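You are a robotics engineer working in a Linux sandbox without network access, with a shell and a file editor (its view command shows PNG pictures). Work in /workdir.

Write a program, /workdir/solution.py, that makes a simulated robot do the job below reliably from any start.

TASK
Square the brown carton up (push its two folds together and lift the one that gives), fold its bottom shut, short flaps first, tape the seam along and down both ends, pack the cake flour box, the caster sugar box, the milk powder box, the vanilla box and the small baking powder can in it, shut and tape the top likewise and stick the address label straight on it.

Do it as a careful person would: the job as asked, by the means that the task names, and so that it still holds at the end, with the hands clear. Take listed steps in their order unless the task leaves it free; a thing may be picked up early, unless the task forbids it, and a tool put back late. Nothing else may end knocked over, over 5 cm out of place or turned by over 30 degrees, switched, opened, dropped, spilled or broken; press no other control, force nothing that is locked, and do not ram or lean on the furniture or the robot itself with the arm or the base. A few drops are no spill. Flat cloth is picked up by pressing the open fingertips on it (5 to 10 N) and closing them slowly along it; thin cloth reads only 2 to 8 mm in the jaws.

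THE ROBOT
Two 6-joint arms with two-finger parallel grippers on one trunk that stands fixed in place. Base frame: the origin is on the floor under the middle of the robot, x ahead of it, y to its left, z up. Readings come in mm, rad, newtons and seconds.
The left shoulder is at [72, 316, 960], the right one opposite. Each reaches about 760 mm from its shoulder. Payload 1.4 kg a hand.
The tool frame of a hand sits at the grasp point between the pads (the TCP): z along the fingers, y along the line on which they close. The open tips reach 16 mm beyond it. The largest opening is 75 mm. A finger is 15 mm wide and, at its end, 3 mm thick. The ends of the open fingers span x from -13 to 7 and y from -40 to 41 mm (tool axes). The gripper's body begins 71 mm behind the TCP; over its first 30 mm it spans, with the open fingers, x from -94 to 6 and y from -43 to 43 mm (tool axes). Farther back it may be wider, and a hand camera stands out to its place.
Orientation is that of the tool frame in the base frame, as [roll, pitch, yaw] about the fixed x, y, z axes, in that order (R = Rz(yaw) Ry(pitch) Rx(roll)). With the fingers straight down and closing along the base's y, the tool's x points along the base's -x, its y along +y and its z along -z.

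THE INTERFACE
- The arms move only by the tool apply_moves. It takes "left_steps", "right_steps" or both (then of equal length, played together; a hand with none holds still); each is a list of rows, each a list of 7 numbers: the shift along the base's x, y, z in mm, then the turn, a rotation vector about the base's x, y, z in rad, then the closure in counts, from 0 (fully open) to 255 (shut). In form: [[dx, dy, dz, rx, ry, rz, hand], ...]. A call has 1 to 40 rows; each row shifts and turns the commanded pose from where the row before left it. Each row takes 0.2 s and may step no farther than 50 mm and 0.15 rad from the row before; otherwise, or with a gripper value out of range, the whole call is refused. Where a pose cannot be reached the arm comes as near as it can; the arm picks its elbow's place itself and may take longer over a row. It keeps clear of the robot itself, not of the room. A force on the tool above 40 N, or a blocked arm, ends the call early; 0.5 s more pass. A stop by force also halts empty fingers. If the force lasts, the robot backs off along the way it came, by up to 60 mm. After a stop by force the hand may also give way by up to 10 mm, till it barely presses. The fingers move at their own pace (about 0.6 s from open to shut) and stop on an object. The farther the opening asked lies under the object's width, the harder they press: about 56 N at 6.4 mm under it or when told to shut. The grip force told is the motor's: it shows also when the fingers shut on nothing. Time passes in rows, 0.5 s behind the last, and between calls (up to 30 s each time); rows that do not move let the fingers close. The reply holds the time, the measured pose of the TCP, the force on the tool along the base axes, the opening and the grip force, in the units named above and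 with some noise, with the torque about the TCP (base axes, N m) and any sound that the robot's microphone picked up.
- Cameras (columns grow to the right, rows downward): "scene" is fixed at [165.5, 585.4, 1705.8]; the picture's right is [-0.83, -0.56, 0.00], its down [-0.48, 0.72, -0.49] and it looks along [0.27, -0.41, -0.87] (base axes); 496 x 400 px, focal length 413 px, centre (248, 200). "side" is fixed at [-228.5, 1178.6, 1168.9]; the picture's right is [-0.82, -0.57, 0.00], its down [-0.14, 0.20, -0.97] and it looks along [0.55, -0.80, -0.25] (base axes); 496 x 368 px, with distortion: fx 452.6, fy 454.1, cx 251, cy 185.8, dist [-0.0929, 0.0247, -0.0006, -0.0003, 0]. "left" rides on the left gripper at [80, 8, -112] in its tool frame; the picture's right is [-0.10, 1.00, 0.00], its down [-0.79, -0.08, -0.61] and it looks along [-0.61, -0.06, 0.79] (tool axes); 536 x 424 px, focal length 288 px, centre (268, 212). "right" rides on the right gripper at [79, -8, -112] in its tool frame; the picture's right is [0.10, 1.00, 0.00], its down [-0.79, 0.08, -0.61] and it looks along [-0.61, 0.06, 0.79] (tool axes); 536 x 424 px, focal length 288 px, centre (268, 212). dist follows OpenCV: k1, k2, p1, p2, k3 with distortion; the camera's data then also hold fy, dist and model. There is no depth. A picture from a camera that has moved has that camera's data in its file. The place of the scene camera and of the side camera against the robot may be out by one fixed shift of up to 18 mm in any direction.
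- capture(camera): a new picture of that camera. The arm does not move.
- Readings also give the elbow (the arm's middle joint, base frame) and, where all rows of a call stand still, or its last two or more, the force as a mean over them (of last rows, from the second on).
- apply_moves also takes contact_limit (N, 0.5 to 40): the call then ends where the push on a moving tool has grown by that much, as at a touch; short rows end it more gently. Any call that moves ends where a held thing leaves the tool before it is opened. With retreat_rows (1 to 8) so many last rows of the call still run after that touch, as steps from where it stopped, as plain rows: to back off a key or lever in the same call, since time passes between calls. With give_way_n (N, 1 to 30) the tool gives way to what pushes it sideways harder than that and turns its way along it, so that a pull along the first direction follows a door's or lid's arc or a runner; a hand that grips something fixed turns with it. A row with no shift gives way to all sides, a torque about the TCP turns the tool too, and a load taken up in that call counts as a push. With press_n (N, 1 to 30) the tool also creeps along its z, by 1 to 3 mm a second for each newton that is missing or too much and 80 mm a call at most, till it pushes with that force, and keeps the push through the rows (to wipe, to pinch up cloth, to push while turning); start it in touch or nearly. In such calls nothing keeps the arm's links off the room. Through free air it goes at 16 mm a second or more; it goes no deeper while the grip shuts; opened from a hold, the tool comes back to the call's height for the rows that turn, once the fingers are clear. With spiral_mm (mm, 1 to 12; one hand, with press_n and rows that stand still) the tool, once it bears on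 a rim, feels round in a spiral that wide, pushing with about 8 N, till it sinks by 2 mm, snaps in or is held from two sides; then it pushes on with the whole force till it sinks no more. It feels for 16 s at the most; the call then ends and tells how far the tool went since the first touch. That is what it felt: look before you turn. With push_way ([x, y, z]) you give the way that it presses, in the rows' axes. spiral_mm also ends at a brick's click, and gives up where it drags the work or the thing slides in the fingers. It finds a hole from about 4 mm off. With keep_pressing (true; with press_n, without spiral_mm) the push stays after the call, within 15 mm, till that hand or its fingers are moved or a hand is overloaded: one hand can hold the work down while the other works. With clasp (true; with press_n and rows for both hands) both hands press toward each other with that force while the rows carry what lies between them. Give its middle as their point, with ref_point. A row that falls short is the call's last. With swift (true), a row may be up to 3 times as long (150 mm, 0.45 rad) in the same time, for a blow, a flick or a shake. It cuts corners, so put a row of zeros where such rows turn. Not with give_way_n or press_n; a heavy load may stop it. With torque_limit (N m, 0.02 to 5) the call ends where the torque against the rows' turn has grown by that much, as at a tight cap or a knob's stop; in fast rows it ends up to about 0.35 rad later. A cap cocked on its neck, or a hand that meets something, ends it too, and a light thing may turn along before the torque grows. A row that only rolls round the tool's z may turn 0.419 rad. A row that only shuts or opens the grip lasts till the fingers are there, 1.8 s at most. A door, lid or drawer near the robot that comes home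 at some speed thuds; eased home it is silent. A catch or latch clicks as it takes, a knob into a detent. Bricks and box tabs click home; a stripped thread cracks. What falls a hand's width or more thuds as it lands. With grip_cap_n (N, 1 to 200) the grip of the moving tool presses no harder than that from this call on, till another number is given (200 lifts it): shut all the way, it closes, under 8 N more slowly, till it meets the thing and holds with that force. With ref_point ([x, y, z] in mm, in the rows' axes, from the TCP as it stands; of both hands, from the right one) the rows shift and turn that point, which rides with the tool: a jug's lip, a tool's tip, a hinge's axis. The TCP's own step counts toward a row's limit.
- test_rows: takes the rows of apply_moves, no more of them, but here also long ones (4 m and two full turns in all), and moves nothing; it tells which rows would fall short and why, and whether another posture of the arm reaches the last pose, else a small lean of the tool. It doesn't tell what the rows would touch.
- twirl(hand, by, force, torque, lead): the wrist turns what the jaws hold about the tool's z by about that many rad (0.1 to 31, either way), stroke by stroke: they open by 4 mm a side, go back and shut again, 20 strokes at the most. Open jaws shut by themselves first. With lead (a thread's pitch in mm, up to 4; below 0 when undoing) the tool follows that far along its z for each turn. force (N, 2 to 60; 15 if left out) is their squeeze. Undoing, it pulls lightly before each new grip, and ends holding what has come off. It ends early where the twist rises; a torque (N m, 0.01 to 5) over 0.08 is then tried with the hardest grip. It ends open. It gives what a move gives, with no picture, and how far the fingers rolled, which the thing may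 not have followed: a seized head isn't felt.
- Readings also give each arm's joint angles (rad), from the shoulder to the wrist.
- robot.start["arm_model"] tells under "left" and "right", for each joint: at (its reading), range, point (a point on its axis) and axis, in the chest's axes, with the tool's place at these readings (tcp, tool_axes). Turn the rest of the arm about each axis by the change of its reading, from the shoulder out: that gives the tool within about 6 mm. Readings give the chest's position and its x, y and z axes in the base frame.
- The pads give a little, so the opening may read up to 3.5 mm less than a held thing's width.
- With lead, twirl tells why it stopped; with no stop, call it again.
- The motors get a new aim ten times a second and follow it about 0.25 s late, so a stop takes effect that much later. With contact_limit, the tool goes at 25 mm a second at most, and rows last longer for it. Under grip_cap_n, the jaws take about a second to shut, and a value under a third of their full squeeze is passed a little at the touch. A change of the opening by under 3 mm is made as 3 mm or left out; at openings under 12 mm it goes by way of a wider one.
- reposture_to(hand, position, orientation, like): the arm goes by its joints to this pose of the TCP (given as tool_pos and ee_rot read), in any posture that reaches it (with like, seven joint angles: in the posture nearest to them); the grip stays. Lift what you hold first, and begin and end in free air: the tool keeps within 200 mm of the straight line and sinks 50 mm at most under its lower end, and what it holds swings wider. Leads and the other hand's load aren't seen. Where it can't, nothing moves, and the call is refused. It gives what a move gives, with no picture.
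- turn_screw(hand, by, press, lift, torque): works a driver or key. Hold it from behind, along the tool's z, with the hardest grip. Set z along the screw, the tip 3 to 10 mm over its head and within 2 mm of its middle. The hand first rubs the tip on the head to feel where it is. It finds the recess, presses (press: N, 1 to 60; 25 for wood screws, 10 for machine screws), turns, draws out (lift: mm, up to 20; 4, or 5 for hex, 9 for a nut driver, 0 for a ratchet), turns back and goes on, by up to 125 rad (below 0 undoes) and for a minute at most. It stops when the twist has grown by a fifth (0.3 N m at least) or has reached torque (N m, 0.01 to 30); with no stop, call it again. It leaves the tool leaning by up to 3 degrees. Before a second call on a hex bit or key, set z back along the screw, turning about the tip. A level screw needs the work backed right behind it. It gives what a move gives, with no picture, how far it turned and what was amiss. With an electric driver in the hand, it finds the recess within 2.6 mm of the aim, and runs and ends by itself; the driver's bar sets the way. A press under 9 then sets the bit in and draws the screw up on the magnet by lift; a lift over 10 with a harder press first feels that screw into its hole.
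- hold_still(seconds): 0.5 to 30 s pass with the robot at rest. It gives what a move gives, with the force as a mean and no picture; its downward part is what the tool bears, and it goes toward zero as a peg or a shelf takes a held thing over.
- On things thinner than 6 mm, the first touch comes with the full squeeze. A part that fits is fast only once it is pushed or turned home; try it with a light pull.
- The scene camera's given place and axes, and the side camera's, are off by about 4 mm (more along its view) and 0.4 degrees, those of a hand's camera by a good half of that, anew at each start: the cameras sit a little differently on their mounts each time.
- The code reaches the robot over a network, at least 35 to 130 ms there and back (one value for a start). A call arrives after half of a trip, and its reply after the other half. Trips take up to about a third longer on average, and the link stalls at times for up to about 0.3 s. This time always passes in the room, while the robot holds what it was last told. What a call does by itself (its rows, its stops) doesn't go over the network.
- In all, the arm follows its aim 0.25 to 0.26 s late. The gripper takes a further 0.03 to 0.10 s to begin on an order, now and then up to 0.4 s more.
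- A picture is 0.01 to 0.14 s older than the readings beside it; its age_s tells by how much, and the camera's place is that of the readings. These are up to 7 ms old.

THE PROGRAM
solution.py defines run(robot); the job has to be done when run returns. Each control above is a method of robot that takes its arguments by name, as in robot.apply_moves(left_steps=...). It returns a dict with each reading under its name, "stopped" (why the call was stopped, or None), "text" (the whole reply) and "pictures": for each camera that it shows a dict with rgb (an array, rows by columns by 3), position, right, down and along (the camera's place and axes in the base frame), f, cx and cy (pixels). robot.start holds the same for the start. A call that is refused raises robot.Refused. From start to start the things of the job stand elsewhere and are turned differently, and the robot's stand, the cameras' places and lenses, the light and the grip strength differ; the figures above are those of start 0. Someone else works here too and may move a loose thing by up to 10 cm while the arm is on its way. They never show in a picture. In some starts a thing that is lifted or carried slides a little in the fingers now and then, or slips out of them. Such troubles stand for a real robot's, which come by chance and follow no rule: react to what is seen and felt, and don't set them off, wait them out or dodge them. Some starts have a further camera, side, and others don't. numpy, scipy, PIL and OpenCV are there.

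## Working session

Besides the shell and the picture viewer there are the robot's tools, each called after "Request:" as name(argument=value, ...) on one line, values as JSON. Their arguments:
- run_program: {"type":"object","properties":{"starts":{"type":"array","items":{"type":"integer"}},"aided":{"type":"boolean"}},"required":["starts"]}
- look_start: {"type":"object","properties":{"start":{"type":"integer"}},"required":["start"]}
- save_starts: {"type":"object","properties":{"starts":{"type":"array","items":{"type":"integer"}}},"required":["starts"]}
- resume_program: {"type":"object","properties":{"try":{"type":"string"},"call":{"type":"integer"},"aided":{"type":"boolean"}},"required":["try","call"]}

Start 0 reads:
clock: 0.0
left_tool_pos: [188.1, 521.3, 1013.9]
left_ee_rot: [3.138, -0.002, -3.135]
left_contact_force: [0.5, -1.1, 0.0]
left_torque: [0.01, 0.0, 0.02]
left_grip_width: 75.0
left_grip_force: 0.1
left_joint angles: [-0.908, 0.037, 0.0, 1.653, 1.45, 1.574, -0.901]
left_elbow: [78.1, 323.0, 1223.9]
right_tool_pos: [306.5, -378.2, 962.2]
right_ee_rot: [3.141, -0.016, 3.135]
right_contact_force: [0.6, -0.9, -0.5]
right_torque: [-0.02, 0.01, -0.01]
right_grip_width: 75.0
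right_grip_force: 0.1
right_joint angles: [-0.262, 0.127, 0.0, 1.763, 1.267, 1.576, -0.255]
right_elbow: [112.0, -314.1, 1222.0]
chest position: [-0.2, -0.0, 960.0]
chest axes: [[1.0, 0.0, 0.0], [0.0, 1.0, 0.0], [0.0, 0.0, 1.0]]
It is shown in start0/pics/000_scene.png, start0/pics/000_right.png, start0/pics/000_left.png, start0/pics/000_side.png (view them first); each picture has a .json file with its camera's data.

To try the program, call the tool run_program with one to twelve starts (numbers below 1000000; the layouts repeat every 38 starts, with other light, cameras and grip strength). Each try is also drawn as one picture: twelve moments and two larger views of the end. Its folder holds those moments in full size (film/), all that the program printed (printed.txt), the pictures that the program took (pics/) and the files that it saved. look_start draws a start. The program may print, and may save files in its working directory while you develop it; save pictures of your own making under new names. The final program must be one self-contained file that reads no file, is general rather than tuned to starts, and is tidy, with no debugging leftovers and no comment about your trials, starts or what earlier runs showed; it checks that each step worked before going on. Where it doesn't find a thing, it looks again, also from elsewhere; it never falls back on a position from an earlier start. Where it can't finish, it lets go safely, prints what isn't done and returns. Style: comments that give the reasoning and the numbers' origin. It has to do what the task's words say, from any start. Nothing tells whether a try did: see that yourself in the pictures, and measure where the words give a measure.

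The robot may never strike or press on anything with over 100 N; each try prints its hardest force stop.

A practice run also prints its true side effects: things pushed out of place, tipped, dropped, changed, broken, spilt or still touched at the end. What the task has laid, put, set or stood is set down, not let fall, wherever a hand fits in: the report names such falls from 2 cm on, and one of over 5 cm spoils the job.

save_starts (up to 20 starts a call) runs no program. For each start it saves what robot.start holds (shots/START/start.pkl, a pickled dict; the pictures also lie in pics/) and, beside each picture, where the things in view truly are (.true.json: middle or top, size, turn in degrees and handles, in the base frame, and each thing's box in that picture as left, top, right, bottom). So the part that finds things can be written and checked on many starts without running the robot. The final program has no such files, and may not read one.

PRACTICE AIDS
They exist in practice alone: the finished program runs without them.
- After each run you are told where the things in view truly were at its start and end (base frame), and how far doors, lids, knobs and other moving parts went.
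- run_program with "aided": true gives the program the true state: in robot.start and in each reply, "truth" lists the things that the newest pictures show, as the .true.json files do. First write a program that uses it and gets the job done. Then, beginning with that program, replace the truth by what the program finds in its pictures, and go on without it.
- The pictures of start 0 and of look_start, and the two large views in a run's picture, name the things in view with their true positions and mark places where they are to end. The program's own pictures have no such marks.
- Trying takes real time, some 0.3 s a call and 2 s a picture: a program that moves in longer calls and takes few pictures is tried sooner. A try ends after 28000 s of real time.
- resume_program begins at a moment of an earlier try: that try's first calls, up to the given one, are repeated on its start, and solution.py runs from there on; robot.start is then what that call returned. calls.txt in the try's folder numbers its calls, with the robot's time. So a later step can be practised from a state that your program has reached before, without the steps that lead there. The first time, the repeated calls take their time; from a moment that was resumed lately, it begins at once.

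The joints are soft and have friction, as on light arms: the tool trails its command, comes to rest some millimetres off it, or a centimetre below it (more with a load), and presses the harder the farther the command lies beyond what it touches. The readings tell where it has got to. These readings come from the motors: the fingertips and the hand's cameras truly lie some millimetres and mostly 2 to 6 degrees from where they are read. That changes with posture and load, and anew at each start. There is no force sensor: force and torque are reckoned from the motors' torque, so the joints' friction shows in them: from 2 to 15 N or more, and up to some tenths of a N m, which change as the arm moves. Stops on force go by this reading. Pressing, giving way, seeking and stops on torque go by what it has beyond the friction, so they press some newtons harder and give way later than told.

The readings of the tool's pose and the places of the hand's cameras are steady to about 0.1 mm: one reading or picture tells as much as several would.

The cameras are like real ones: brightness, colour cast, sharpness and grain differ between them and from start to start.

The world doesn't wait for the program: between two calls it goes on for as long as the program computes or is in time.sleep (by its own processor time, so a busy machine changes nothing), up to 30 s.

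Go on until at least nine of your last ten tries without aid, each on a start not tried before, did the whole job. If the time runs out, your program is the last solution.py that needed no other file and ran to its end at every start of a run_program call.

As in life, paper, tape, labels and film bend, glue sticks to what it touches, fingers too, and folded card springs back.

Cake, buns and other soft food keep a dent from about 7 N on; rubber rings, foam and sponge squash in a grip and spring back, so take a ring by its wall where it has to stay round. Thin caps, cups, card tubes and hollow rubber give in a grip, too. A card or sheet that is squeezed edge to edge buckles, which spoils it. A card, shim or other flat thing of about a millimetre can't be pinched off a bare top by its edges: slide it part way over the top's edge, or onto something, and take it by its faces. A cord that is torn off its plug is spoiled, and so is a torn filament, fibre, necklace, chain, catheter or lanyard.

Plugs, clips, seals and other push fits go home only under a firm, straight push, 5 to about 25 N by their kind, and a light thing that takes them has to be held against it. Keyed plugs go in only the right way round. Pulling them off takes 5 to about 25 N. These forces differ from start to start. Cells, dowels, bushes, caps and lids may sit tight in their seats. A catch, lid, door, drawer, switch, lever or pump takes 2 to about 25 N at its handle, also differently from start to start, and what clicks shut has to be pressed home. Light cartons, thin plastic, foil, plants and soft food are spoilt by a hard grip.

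```bash
cd /workdir; ls -laR . | head -50; nproc; free -g; python3 -V; pip list 2>/dev/null | head -50
```

```text
.:
total 16
drwxr-xr-x  4 agent agent 4096 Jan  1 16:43 .
drwxr-xr-x 22 root  root  4096 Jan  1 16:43 ..
drwxr-xr-x  2 agent agent 4096 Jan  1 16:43 pics
drwxr-xr-x  3 agent agent 4096 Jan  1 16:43 start0

./pics:
total 8
drwxr-xr-x 2 agent agent 4096 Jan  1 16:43 .
drwxr-xr-x 4 agent agent 4096 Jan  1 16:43 ..

./start0:
total 12
drwxr-xr-x 3 agent agent 4096 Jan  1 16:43 .
drwxr-xr-x 4 agent agent 4096 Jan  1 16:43 ..
drwxr-xr-x 2 agent agent 4096 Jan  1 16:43 pics

./start0/pics:
total 1236
drwxr-xr-x 2 agent agent   4096 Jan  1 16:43 .
drwxr-xr-x 3 agent agent   4096 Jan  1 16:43 ..
-rw-r--r-- 1 agent agent    197 Jan  1  1970 000_left.json
-rw-r--r-- 1 agent agent 267206 Jan  1  1970 000_left.png
-rw-r--r-- 1 agent agent    195 Jan  1  1970 000_right.json
-rw-r--r-- 1 agent agent 337070 Jan  1  1970 000_right.png
-rw-r--r-- 1 agent agent    197 Jan  1  1970 000_scene.json
-rw-r--r-- 1 agent agent 322168 Jan  1  1970 000_scene.png
-rw-r--r-- 1 agent agent    278 Jan  1  1970 000_side.json
-rw-r--r-- 1 agent agent 307044 Jan  1  1970 000_side.png
2
               total        used        free      shared  buff/cache   available
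Mem:               3           0           3           0           0           3
Swap:              0           0           0
Python 3.13.15
```

View /workdir/start0/pics/000_scene.png

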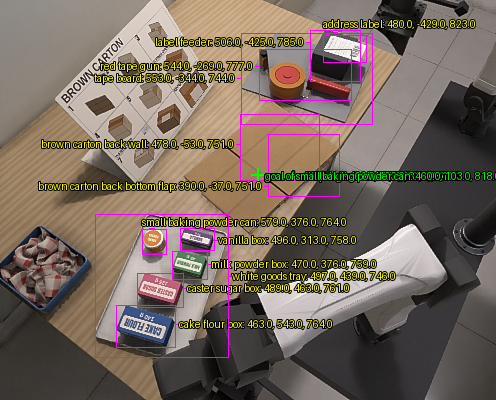

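View /workdir/start0/pics/000_right.png

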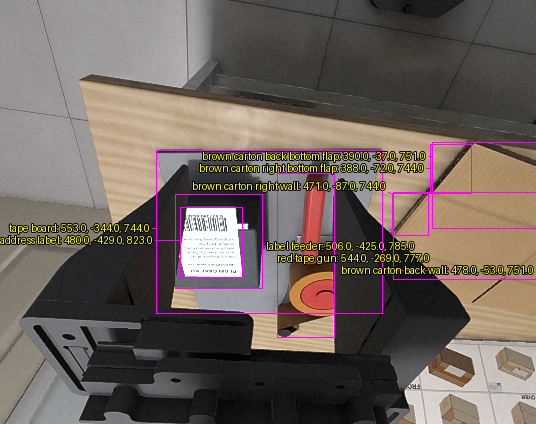

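View /workdir/start0/pics/000_left.png

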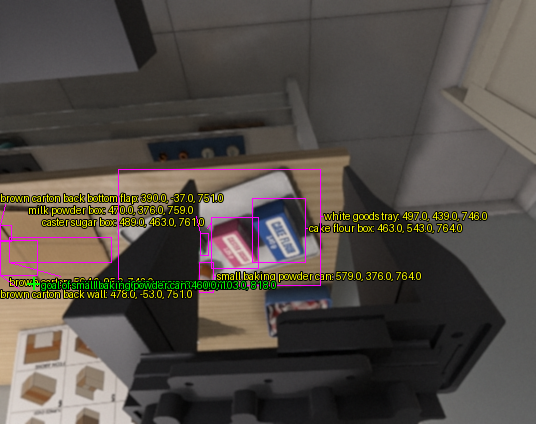

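View /workdir/start0/pics/000_side.png

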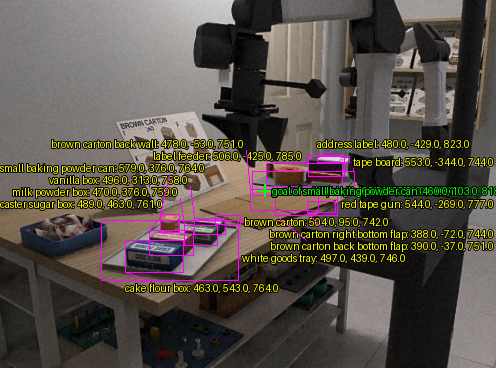

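Request:
save_starts(starts=[0,1,2,3,4,5,6,7,8,9,10,11,12,13,14,15,16,17,18,19])

```text
shots/0: start.pkl, pics/000_scene.true.json, pics/000_right.true.json, pics/000_left.true.json, pics/000_side.true.json
shots/1: start.pkl, pics/000_scene.true.json, pics/000_right.true.json, pics/000_left.true.json, pics/000_side.true.json
shots/2: start.pkl, pics/000_scene.true.json, pics/000_right.true.json, pics/000_left.true.json, pics/000_side.true.json
shots/3: start.pkl, pics/000_scene.true.json, pics/000_right.true.json, pics/000_left.true.json, pics/000_side.true.json
shots/4: start.pkl, pics/000_scene.true.json, pics/000_right.true.json, pics/000_left.true.json, pics/000_side.true.json
shots/5: start.pkl, pics/000_scene.true.json, pics/000_right.true.json, pics/000_left.true.json, pics/000_side.true.json
shots/6: start.pkl, pics/000_scene.true.json, pics/000_right.true.json, pics/000_left.true.json, pics/000_side.true.json
shots/7: start.pkl, pics/000_scene.true.json, pics/000_right.true.json, pics/000_left.true.json, pics/000_side.true.json
shots/8: start.pkl, pics/000_scene.true.json, pics/000_right.true.json, pics/000_left.true.json, pics/000_side.true.json
shots/9: start.pkl, pics/000_scene.true.json, pics/000_right.true.json, pics/000_left.true.json, pics/000_side.true.json
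shots/10: start.pkl, pics/000_scene.true.json, pics/000_right.true.json, pics/000_left.true.json, pics/000_side.true.json
shots/11: start.pkl, pics/000_scene.true.json, pics/000_right.true.json, pics/000_left.true.json, pics/000_side.true.json
shots/12: start.pkl, pics/000_scene.true.json, pics/000_right.true.json, pics/000_left.true.json, pics/000_side.true.json
shots/13: start.pkl, pics/000_scene.true.json, pics/000_right.true.json, pics/000_left.true.json, pics/000_side.true.json
shots/14: start.pkl, pics/000_scene.true.json, pics/000_right.true.json, pics/000_left.true.json, pics/000_side.true.json
shots/15: start.pkl, pics/000_scene.true.json, pics/000_right.true.json, pics/000_left.true.json, pics/000_side.true.json
shots/16: start.pkl, pics/000_scene.true.json, pics/000_right.true.json, pics/000_left.true.json, pics/000_side.true.json
shots/17: start.pkl, pics/000_scene.true.json, pics/000_right.true.json, pics/000_left.true.json, pics/000_side.true.json
shots/18: start.pkl, pics/000_scene.true.json, pics/000_right.true.json, pics/000_left.true.json, pics/000_side.true.json
shots/19: start.pkl, pics/000_scene.true.json, pics/000_right.true.json, pics/000_left.true.json, pics/000_side.true.json
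```

```bash
cd /workdir; cat start0/pics/*.json; python3 -c "import numpy, scipy, cv2, PIL; print(numpy.__version__, scipy.__version__, cv2.__version__, PIL.__version__)"; python3 -c "import matplotlib; print(matplotlib.__version__)"; python3 -c "import mujoco"; which gcc g++ cc
```

```text
{"position": [107.8, 528.2, 1127.1], "right": [0.0911, 0.9959, 0.0032], "down": [0.7884, -0.0742, 0.6107], "along": [0.6084, -0.0531, -0.7918], "f": 287.5, "cx": 268.0, "cy": 212.0, "age_s": 0.047}{"position": [227.6, -385.4, 1076.7], "right": [-0.0898, 0.996, 0.0012], "down": [0.7978, 0.0712, 0.5987], "along": [0.5962, 0.0547, -0.801], "f": 287.5, "cx": 268.0, "cy": 212.0, "age_s": 0.042}{"position": [165.5, 585.4, 1705.8], "right": [-0.8306, -0.5569, 0.0], "down": [-0.4844, 0.7224, -0.4935], "along": [0.2748, -0.4099, -0.8697], "f": 412.7, "cx": 248.0, "cy": 200.0, "age_s": 0.029}{"position": [-228.5, 1178.6, 1168.9], "right": [-0.825, -0.5652, 0.0], "down": [-0.1386, 0.2024, -0.9694], "along": [0.5479, -0.7998, -0.2453], "f": 452.6, "cx": 251.0, "cy": 185.8, "fy": 454.1, "dist": [-0.0929, 0.0247, -0.0006, -0.0003, 0], "model": "radial", "age_s": 0.018}2.3.5 1.16.1 4.12.0 12.3.0Traceback (most recent call last):
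  File "<string>", line 1, in <module>
    import matplotlib; print(matplotlib.__version__)
    ^^^^^^^^^^^^^^^^^
ModuleNotFoundError: No module named 'matplotlib'
which: no gcc in (/usr/local/sbin:/usr/local/bin:/usr/sbin:/usr/bin:/sbin:/bin)
which: no g++ in (/usr/local/sbin:/usr/local/bin:/usr/sbin:/usr/bin:/sbin:/bin)
which: no cc in (/usr/local/sbin:/usr/local/bin:/usr/sbin:/usr/bin:/sbin:/bin)
```

Request:
save_starts(starts=[20,21,22,23,24,25,26,27,28,29,30,31,32,33,34,35,36,37])

```text
shots/20: start.pkl, pics/000_scene.true.json, pics/000_right.true.json, pics/000_left.true.json, pics/000_side.true.json
shots/21: start.pkl, pics/000_scene.true.json, pics/000_right.true.json, pics/000_left.true.json, pics/000_side.true.json
shots/22: start.pkl, pics/000_scene.true.json, pics/000_right.true.json, pics/000_left.true.json, pics/000_side.true.json
shots/23: start.pkl, pics/000_scene.true.json, pics/000_right.true.json, pics/000_left.true.json, pics/000_side.true.json
shots/24: start.pkl, pics/000_scene.true.json, pics/000_right.true.json, pics/000_left.true.json, pics/000_side.true.json
shots/25: start.pkl, pics/000_scene.true.json, pics/000_right.true.json, pics/000_left.true.json, pics/000_side.true.json
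shots/26: start.pkl, pics/000_scene.true.json, pics/000_right.true.json, pics/000_left.true.json, pics/000_side.true.json
shots/27: start.pkl, pics/000_scene.true.json, pics/000_right.true.json, pics/000_left.true.json, pics/000_side.true.json
shots/28: start.pkl, pics/000_scene.true.json, pics/000_right.true.json, pics/000_left.true.json, pics/000_side.true.json
shots/29: start.pkl, pics/000_scene.true.json, pics/000_right.true.json, pics/000_left.true.json, pics/000_side.true.json
shots/30: start.pkl, pics/000_scene.true.json, pics/000_right.true.json, pics/000_left.true.json, pics/000_side.true.json
shots/31: start.pkl, pics/000_scene.true.json, pics/000_right.true.json, pics/000_left.true.json, pics/000_side.true.json
shots/32: start.pkl, pics/000_scene.true.json, pics/000_right.true.json, pics/000_left.true.json, pics/000_side.true.json
shots/33: start.pkl, pics/000_scene.true.json, pics/000_right.true.json, pics/000_left.true.json, pics/000_side.true.json
shots/34: start.pkl, pics/000_scene.true.json, pics/000_right.true.json, pics/000_left.true.json, pics/000_side.true.json
shots/35: start.pkl, pics/000_scene.true.json, pics/000_right.true.json, pics/000_left.true.json, pics/000_side.true.json
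shots/36: start.pkl, pics/000_scene.true.json, pics/000_right.true.json, pics/000_left.true.json, pics/000_side.true.json
shots/37: start.pkl, pics/000_scene.true.json, pics/000_right.true.json, pics/000_left.true.json, pics/000_side.true.json
```

```bash
cd /workdir; ls shots/0 shots/0/pics; cat shots/0/pics/000_scene.true.json; echo; python3 -c "
import pickle
d=pickle.load(open('shots/0/start.pkl','rb'))
for k,v in d.items():
    if k=='pictures': 
        for c,p in v.items(): print(c,{a:(b if a!='rgb' else b.shape) for a,b in p.items()})
    else: print(k,':',v)
"
```

```text
shots/0:
pics
start.pkl

shots/0/pics:
000_left.json
000_left.png
000_left.true.json
000_right.json
000_right.png
000_right.true.json
000_scene.json
000_scene.png
000_scene.true.json
000_side.json
000_side.png
000_side.true.json
{"time_s": 0.0, "things": [{"name": "brown carton", "centre": [504.0, 95.0, 742.0], "size": [220.0, 101.0, 4.0], "yaw": -100.0, "tilt": 0, "foot_top_z": [740.0, 743.0]}, {"name": "cake flour box", "centre": [463.0, 543.0, 764.0], "size": [110.0, 55.0, 40.0], "yaw": 18.0, "tilt": 0, "foot_top_z": [744.0, 784.0], "box": [116, 305, 175, 347]}, {"name": "brown carton inside", "top": [460.0, 103.0, 818.0], "size": [208.0, 138.0], "yaw": -100.0}, {"name": "caster sugar box", "centre": [489.0, 463.0, 761.0], "size": [90.0, 50.0, 35.0], "yaw": 18.0, "tilt": 0, "foot_top_z": [744.0, 779.0], "box": [137, 273, 183, 307]}, {"name": "milk powder box", "centre": [470.0, 376.0, 759.0], "size": [70.0, 45.0, 30.0], "yaw": 18.0, "tilt": 0, "foot_top_z": [744.0, 774.0], "box": [172, 251, 207, 279]}, {"name": "vanilla box", "centre": [496.0, 313.0, 758.0], "size": [75.0, 30.0, 28.0], "yaw": 18.0, "tilt": 0, "foot_top_z": [744.0, 772.0], "box": [180, 228, 214, 250]}, {"name": "small baking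 powder can", "centre": [579.0, 376.0, 764.0], "size": [50.0, 50.0, 40.0], "yaw": 18.0, "tilt": 0, "foot_top_z": [744.0, 784.0], "box": [142, 229, 166, 254]}, {"name": "address label", "centre": [480.0, -429.0, 823.0], "size": [76.0, 114.0, 0.0], "yaw": -81.0, "tilt": 0, "foot_top_z": [822.0, 824.0], "box": [323, 35, 366, 62]}, {"name": "label feeder", "centre": [506.0, -425.0, 785.0], "size": [120.0, 118.0, 75.0], "yaw": -81.0, "tilt": 0, "foot_top_z": [748.0, 823.0], "box": [310, 30, 360, 81]}, {"name": "tape board", "centre": [553.0, -344.0, 744.0], "size": [280.0, 340.0, 8.0], "yaw": -81.0, "tilt": 0, "foot_top_z": [740.0, 748.0], "box": [241, 33, 372, 124]}, {"name": "red tape gun", "centre": [544.0, -269.0, 777.0], "size": [307.0, 125.0, 58.0], "yaw": 9.0, "tilt": 0, "foot_top_z": [748.0, 806.0], "handles": [[455.0, -301.0, 777.0]], "box": [259, 49, 351, 100]}, {"name": "brown carton right bottom flap", "centre": [388.0, -72.0, 744.0], "handles": [[363.0, -43.0, 744.0]], "moves": "turns", "axis": [0.18, 0.98, -0.03], "pivot": [425.0, -79.0, 744.0], "now": -0.0, "shut_open": [90.0, 0.0]}, {"name": "brown carton right wall", "centre": [471.0, -87.0, 744.0], "moves": "turns", "axis": [-0.98, 0.18, 0.0], "pivot": [485.0, -13.0, 743.0], "now": 2.0, "shut_open": [90.0, 0.0]}, {"name": "brown carton back bottom flap", "centre": [390.0, -37.0, 751.0], "handles": [[354.0, -67.0, 751.0]], "moves": "turns", "axis": [-0.18, -0.98, 0.0], "pivot": [428.0, -44.0, 751.0], "now": 0.0, "shut_open": [90.0, 0.0], "box": [268, 134, 339, 196]}, {"name": "white goods tray", "centre": [497.0, 439.0, 746.0], "size": [220.0, 320.0, 12.0], "yaw": 18.0, "tilt": 0, "foot_top_z": [740.0, 752.0], "box": [95, 214, 228, 357]}, {"name": "brown carton back wall", "centre": [478.0, -53.0, 751.0], "moves":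 "turns", "axis": [-0.98, 0.18, 0.0], "pivot": [458.0, -161.0, 749.0], "now": 178.0, "shut_open": [90.0, 0.0], "box": [240, 114, 319, 180]}]}
stopped : None
text : clock: 0.0
left_tool_pos: [188.1, 521.3, 1013.9]
left_ee_rot: [3.138, -0.002, -3.135]
left_contact_force: [0.5, -1.1, 0.0]
left_torque: [0.01, 0.0, 0.02]
left_grip_width: 75.0
left_grip_force: 0.1
left_joint angles: [-0.908, 0.037, 0.0, 1.653, 1.45, 1.574, -0.901]
left_elbow: [78.1, 323.0, 1223.9]
right_tool_pos: [306.5, -378.2, 962.2]
right_ee_rot: [3.141, -0.016, 3.135]
right_contact_force: [0.6, -0.9, -0.5]
right_torque: [-0.02, 0.01, -0.01]
right_grip_width: 75.0
right_grip_force: 0.1
right_joint angles: [-0.262, 0.127, 0.0, 1.763, 1.267, 1.576, -0.255]
right_elbow: [112.0, -314.1, 1222.0]
chest position: [-0.2, -0.0, 960.0]
chest axes: [[1.0, 0.0, 0.0], [0.0, 1.0, 0.0], [0.0, 0.0, 1.0]]
clock : 0.0
left_tool_pos : [188.1, 521.3, 1013.9]
left_ee_rot : [3.138, -0.002, -3.135]
left_contact_force : [0.5, -1.1, 0.0]
left_torque : [0.01, 0.0, 0.02]
left_grip_width : 75.0
left_grip_force : 0.1
left_joint angles : [-0.908, 0.037, 0.0, 1.653, 1.45, 1.574, -0.901]
left_elbow : [78.1, 323.0, 1223.9]
right_tool_pos : [306.5, -378.2, 962.2]
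right_ee_rot : [3.141, -0.016, 3.135]
right_contact_force : [0.6, -0.9, -0.5]
right_torque : [-0.02, 0.01, -0.01]
right_grip_width : 75.0
right_grip_force : 0.1
right_joint angles : [-0.262, 0.127, 0.0, 1.763, 1.267, 1.576, -0.255]
right_elbow : [112.0, -314.1, 1222.0]
chest position : [-0.2, -0.0, 960.0]
chest axes : [[1.0, 0.0, 0.0], [0.0, 1.0, 0.0], [0.0, 0.0, 1.0]]
scene {'position': array([ 165.5,  585.4, 1705.8]), 'right': array([-0.8306, -0.5569,  0.    ]), 'down': array([-0.4844,  0.7224, -0.4935]), 'along': array([ 0.2748, -0.4099, -0.8697]), 'f': 412.7, 'cx': 248.0, 'cy': 200.0, 'age_s': 0.029, 'rgb': (400, 496, 3)}
right {'position': array([ 227.6, -385.4, 1076.7]), 'right': array([-0.0898,  0.996 ,  0.0012]), 'down': array([0.7978, 0.0712, 0.5987]), 'along': array([ 0.5962,  0.0547, -0.801 ]), 'f': 287.5, 'cx': 268.0, 'cy': 212.0, 'age_s': 0.042, 'rgb': (424, 536, 3)}
left {'position': array([ 107.8,  528.2, 1127.1]), 'right': array([0.0911, 0.9959, 0.0032]), 'down': array([ 0.7884, -0.0742,  0.6107]), 'along': array([ 0.6084, -0.0531, -0.7918]), 'f': 287.5, 'cx': 268.0, 'cy': 212.0, 'age_s': 0.047, 'rgb': (424, 536, 3)}
side {'position': array([-228.5, 1178.6, 1168.9]), 'right': array([-0.825 , -0.5652,  0.    ]), 'down': array([-0.1386,  0.2024, -0.9694]), 'along': array([ 0.5479, -0.7998, -0.2453]), 'f': 452.6, 'cx': 251.0, 'cy': 185.8, 'fy': 454.1, 'dist': array([-0.0929,  0.0247, -0.0006, -0.0003,  0.    ]), 'model': 'radial', 'age_s': 0.018, 'rgb': (368, 496, 3)}
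arm_model : {'left': {'at': [-0.90757, 0.03595, 0.0, 1.65352, 1.44985, 1.57376, -0.90059], 'range': [[-2.58309, 3.01942], [-1.53589, 2.05949], [0.0, 0.0], [0.03491, 3.05433], [-1.53589, 1.53589], [0.03491, 3.10669], [-2.05949, 2.05949]], 'point': [[60.0, 300.0, -40.9], [72.3, 315.7, 0.0], [72.3, 315.7, 0.0], [78.2, 323.2, 263.8], [232.3, 520.5, 294.4], [256.7, 551.8, 220.5], [232.4, 520.8, 185.1]], 'axis': [[0.0, 0.0, -1.0], [-0.788, 0.6157, 0.0], [0.0, 0.0, 0.0], [-0.788, 0.6157, 0.0], [-0.788, 0.6157, 0.0], [0.6157, 0.788, 0.0023], [0.0009, -0.0036, 1.0]], 'slides': [False, False, False, False, False, False, False], 'tcp': [188.3, 521.0, 54.1], 'tool_axes': [[-1.0, -0.0069, 0.0009], [-0.0069, 1.0, 0.0036], [-0.0009, 0.0036, -1.0]]}, 'right': {'at': [-0.26145, 0.12671, 0.0, 1.76348, 1.26711, 1.57533, -0.25447], 'range': [[-2.58309, 3.01942], [-1.53589, 2.05949], [0.0, 0.0], [0.03491, 3.05433], [-1.53589, 1.53589], [0.03491, 3.10669], [-2.05949, 2.05949]], 'point': [[60.0, -300.0, -40.9], [79.3, -305.1, 0.0], [79.3, -305.1, 0.0], [111.6, -313.8, 261.9], [354.5, -378.8, 241.9], [391.5, -388.7, 167.3], [352.8, -378.5, 132.6]], 'axis': [[0.0, 0.0, 1.0], [0.2585, 0.966, 0.0], [0.0, 0.0, 0.0], [0.2585, 0.966, 0.0], [0.2585, 0.966, 0.0], [-0.9659, 0.2585, 0.0157], [-0.0163, -0.0003, -0.9999]], 'slides': [False, False, False, False, False, False, False], 'tcp': [306.6, -378.2, 2.4], 'tool_axes': [[-0.9998, 0.0071, 0.0163], [0.0071, 1.0, -0.0004], [-0.0163, -0.0003, -0.9999]]}}
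```

```bash
cd /workdir; mkdir -p v; cat > montage.py <<'E'
import sys, cv2, numpy as np
def montage(files, cols, scale=1.0, labels=None):
    ims=[]
    for i,f in enumerate(files):
        im=cv2.imread(f) if isinstance(f,str) else f
        im=cv2.resize(im,None,fx=scale,fy=scale,interpolation=cv2.INTER_CUBIC if scale>1 else cv2.INTER_AREA)
        lab=labels[i] if labels else (f.split('/')[-1] if isinstance(f,str) else str(i))
        cv2.putText(im,lab,(3,14),cv2.FONT_HERSHEY_SIMPLEX,0.5,(0,255,255),1)
        ims.append(im)
    h=max(i.shape[0] for i in ims); w=max(i.shape[1] for i in ims)
    rows=(len(ims)+cols-1)//cols
    out=np.zeros((rows*h,cols*w,3),np.uint8)
    for i,im in enumerate(ims):
        out[i//cols*h:i//cols*h+im.shape[0], i%cols*w:i%cols*w+im.shape[1]]=im
    return out
if __name__=='__main__':
    cv2.imwrite(sys.argv[1],montage(sys.argv[4:],int(sys.argv[2]),float(sys.argv[3])))
E
python3 montage.py v/a.png 1 3 shots/0/pics/000_scene.png
python3 -c "
from montage import *
cv2.imwrite('v/b.png',montage([f'shots/{i}/pics/000_scene.png' for i in range(12)],4,1,[str(i) for i in range(12)]))
"
```

```text
(no output)
```

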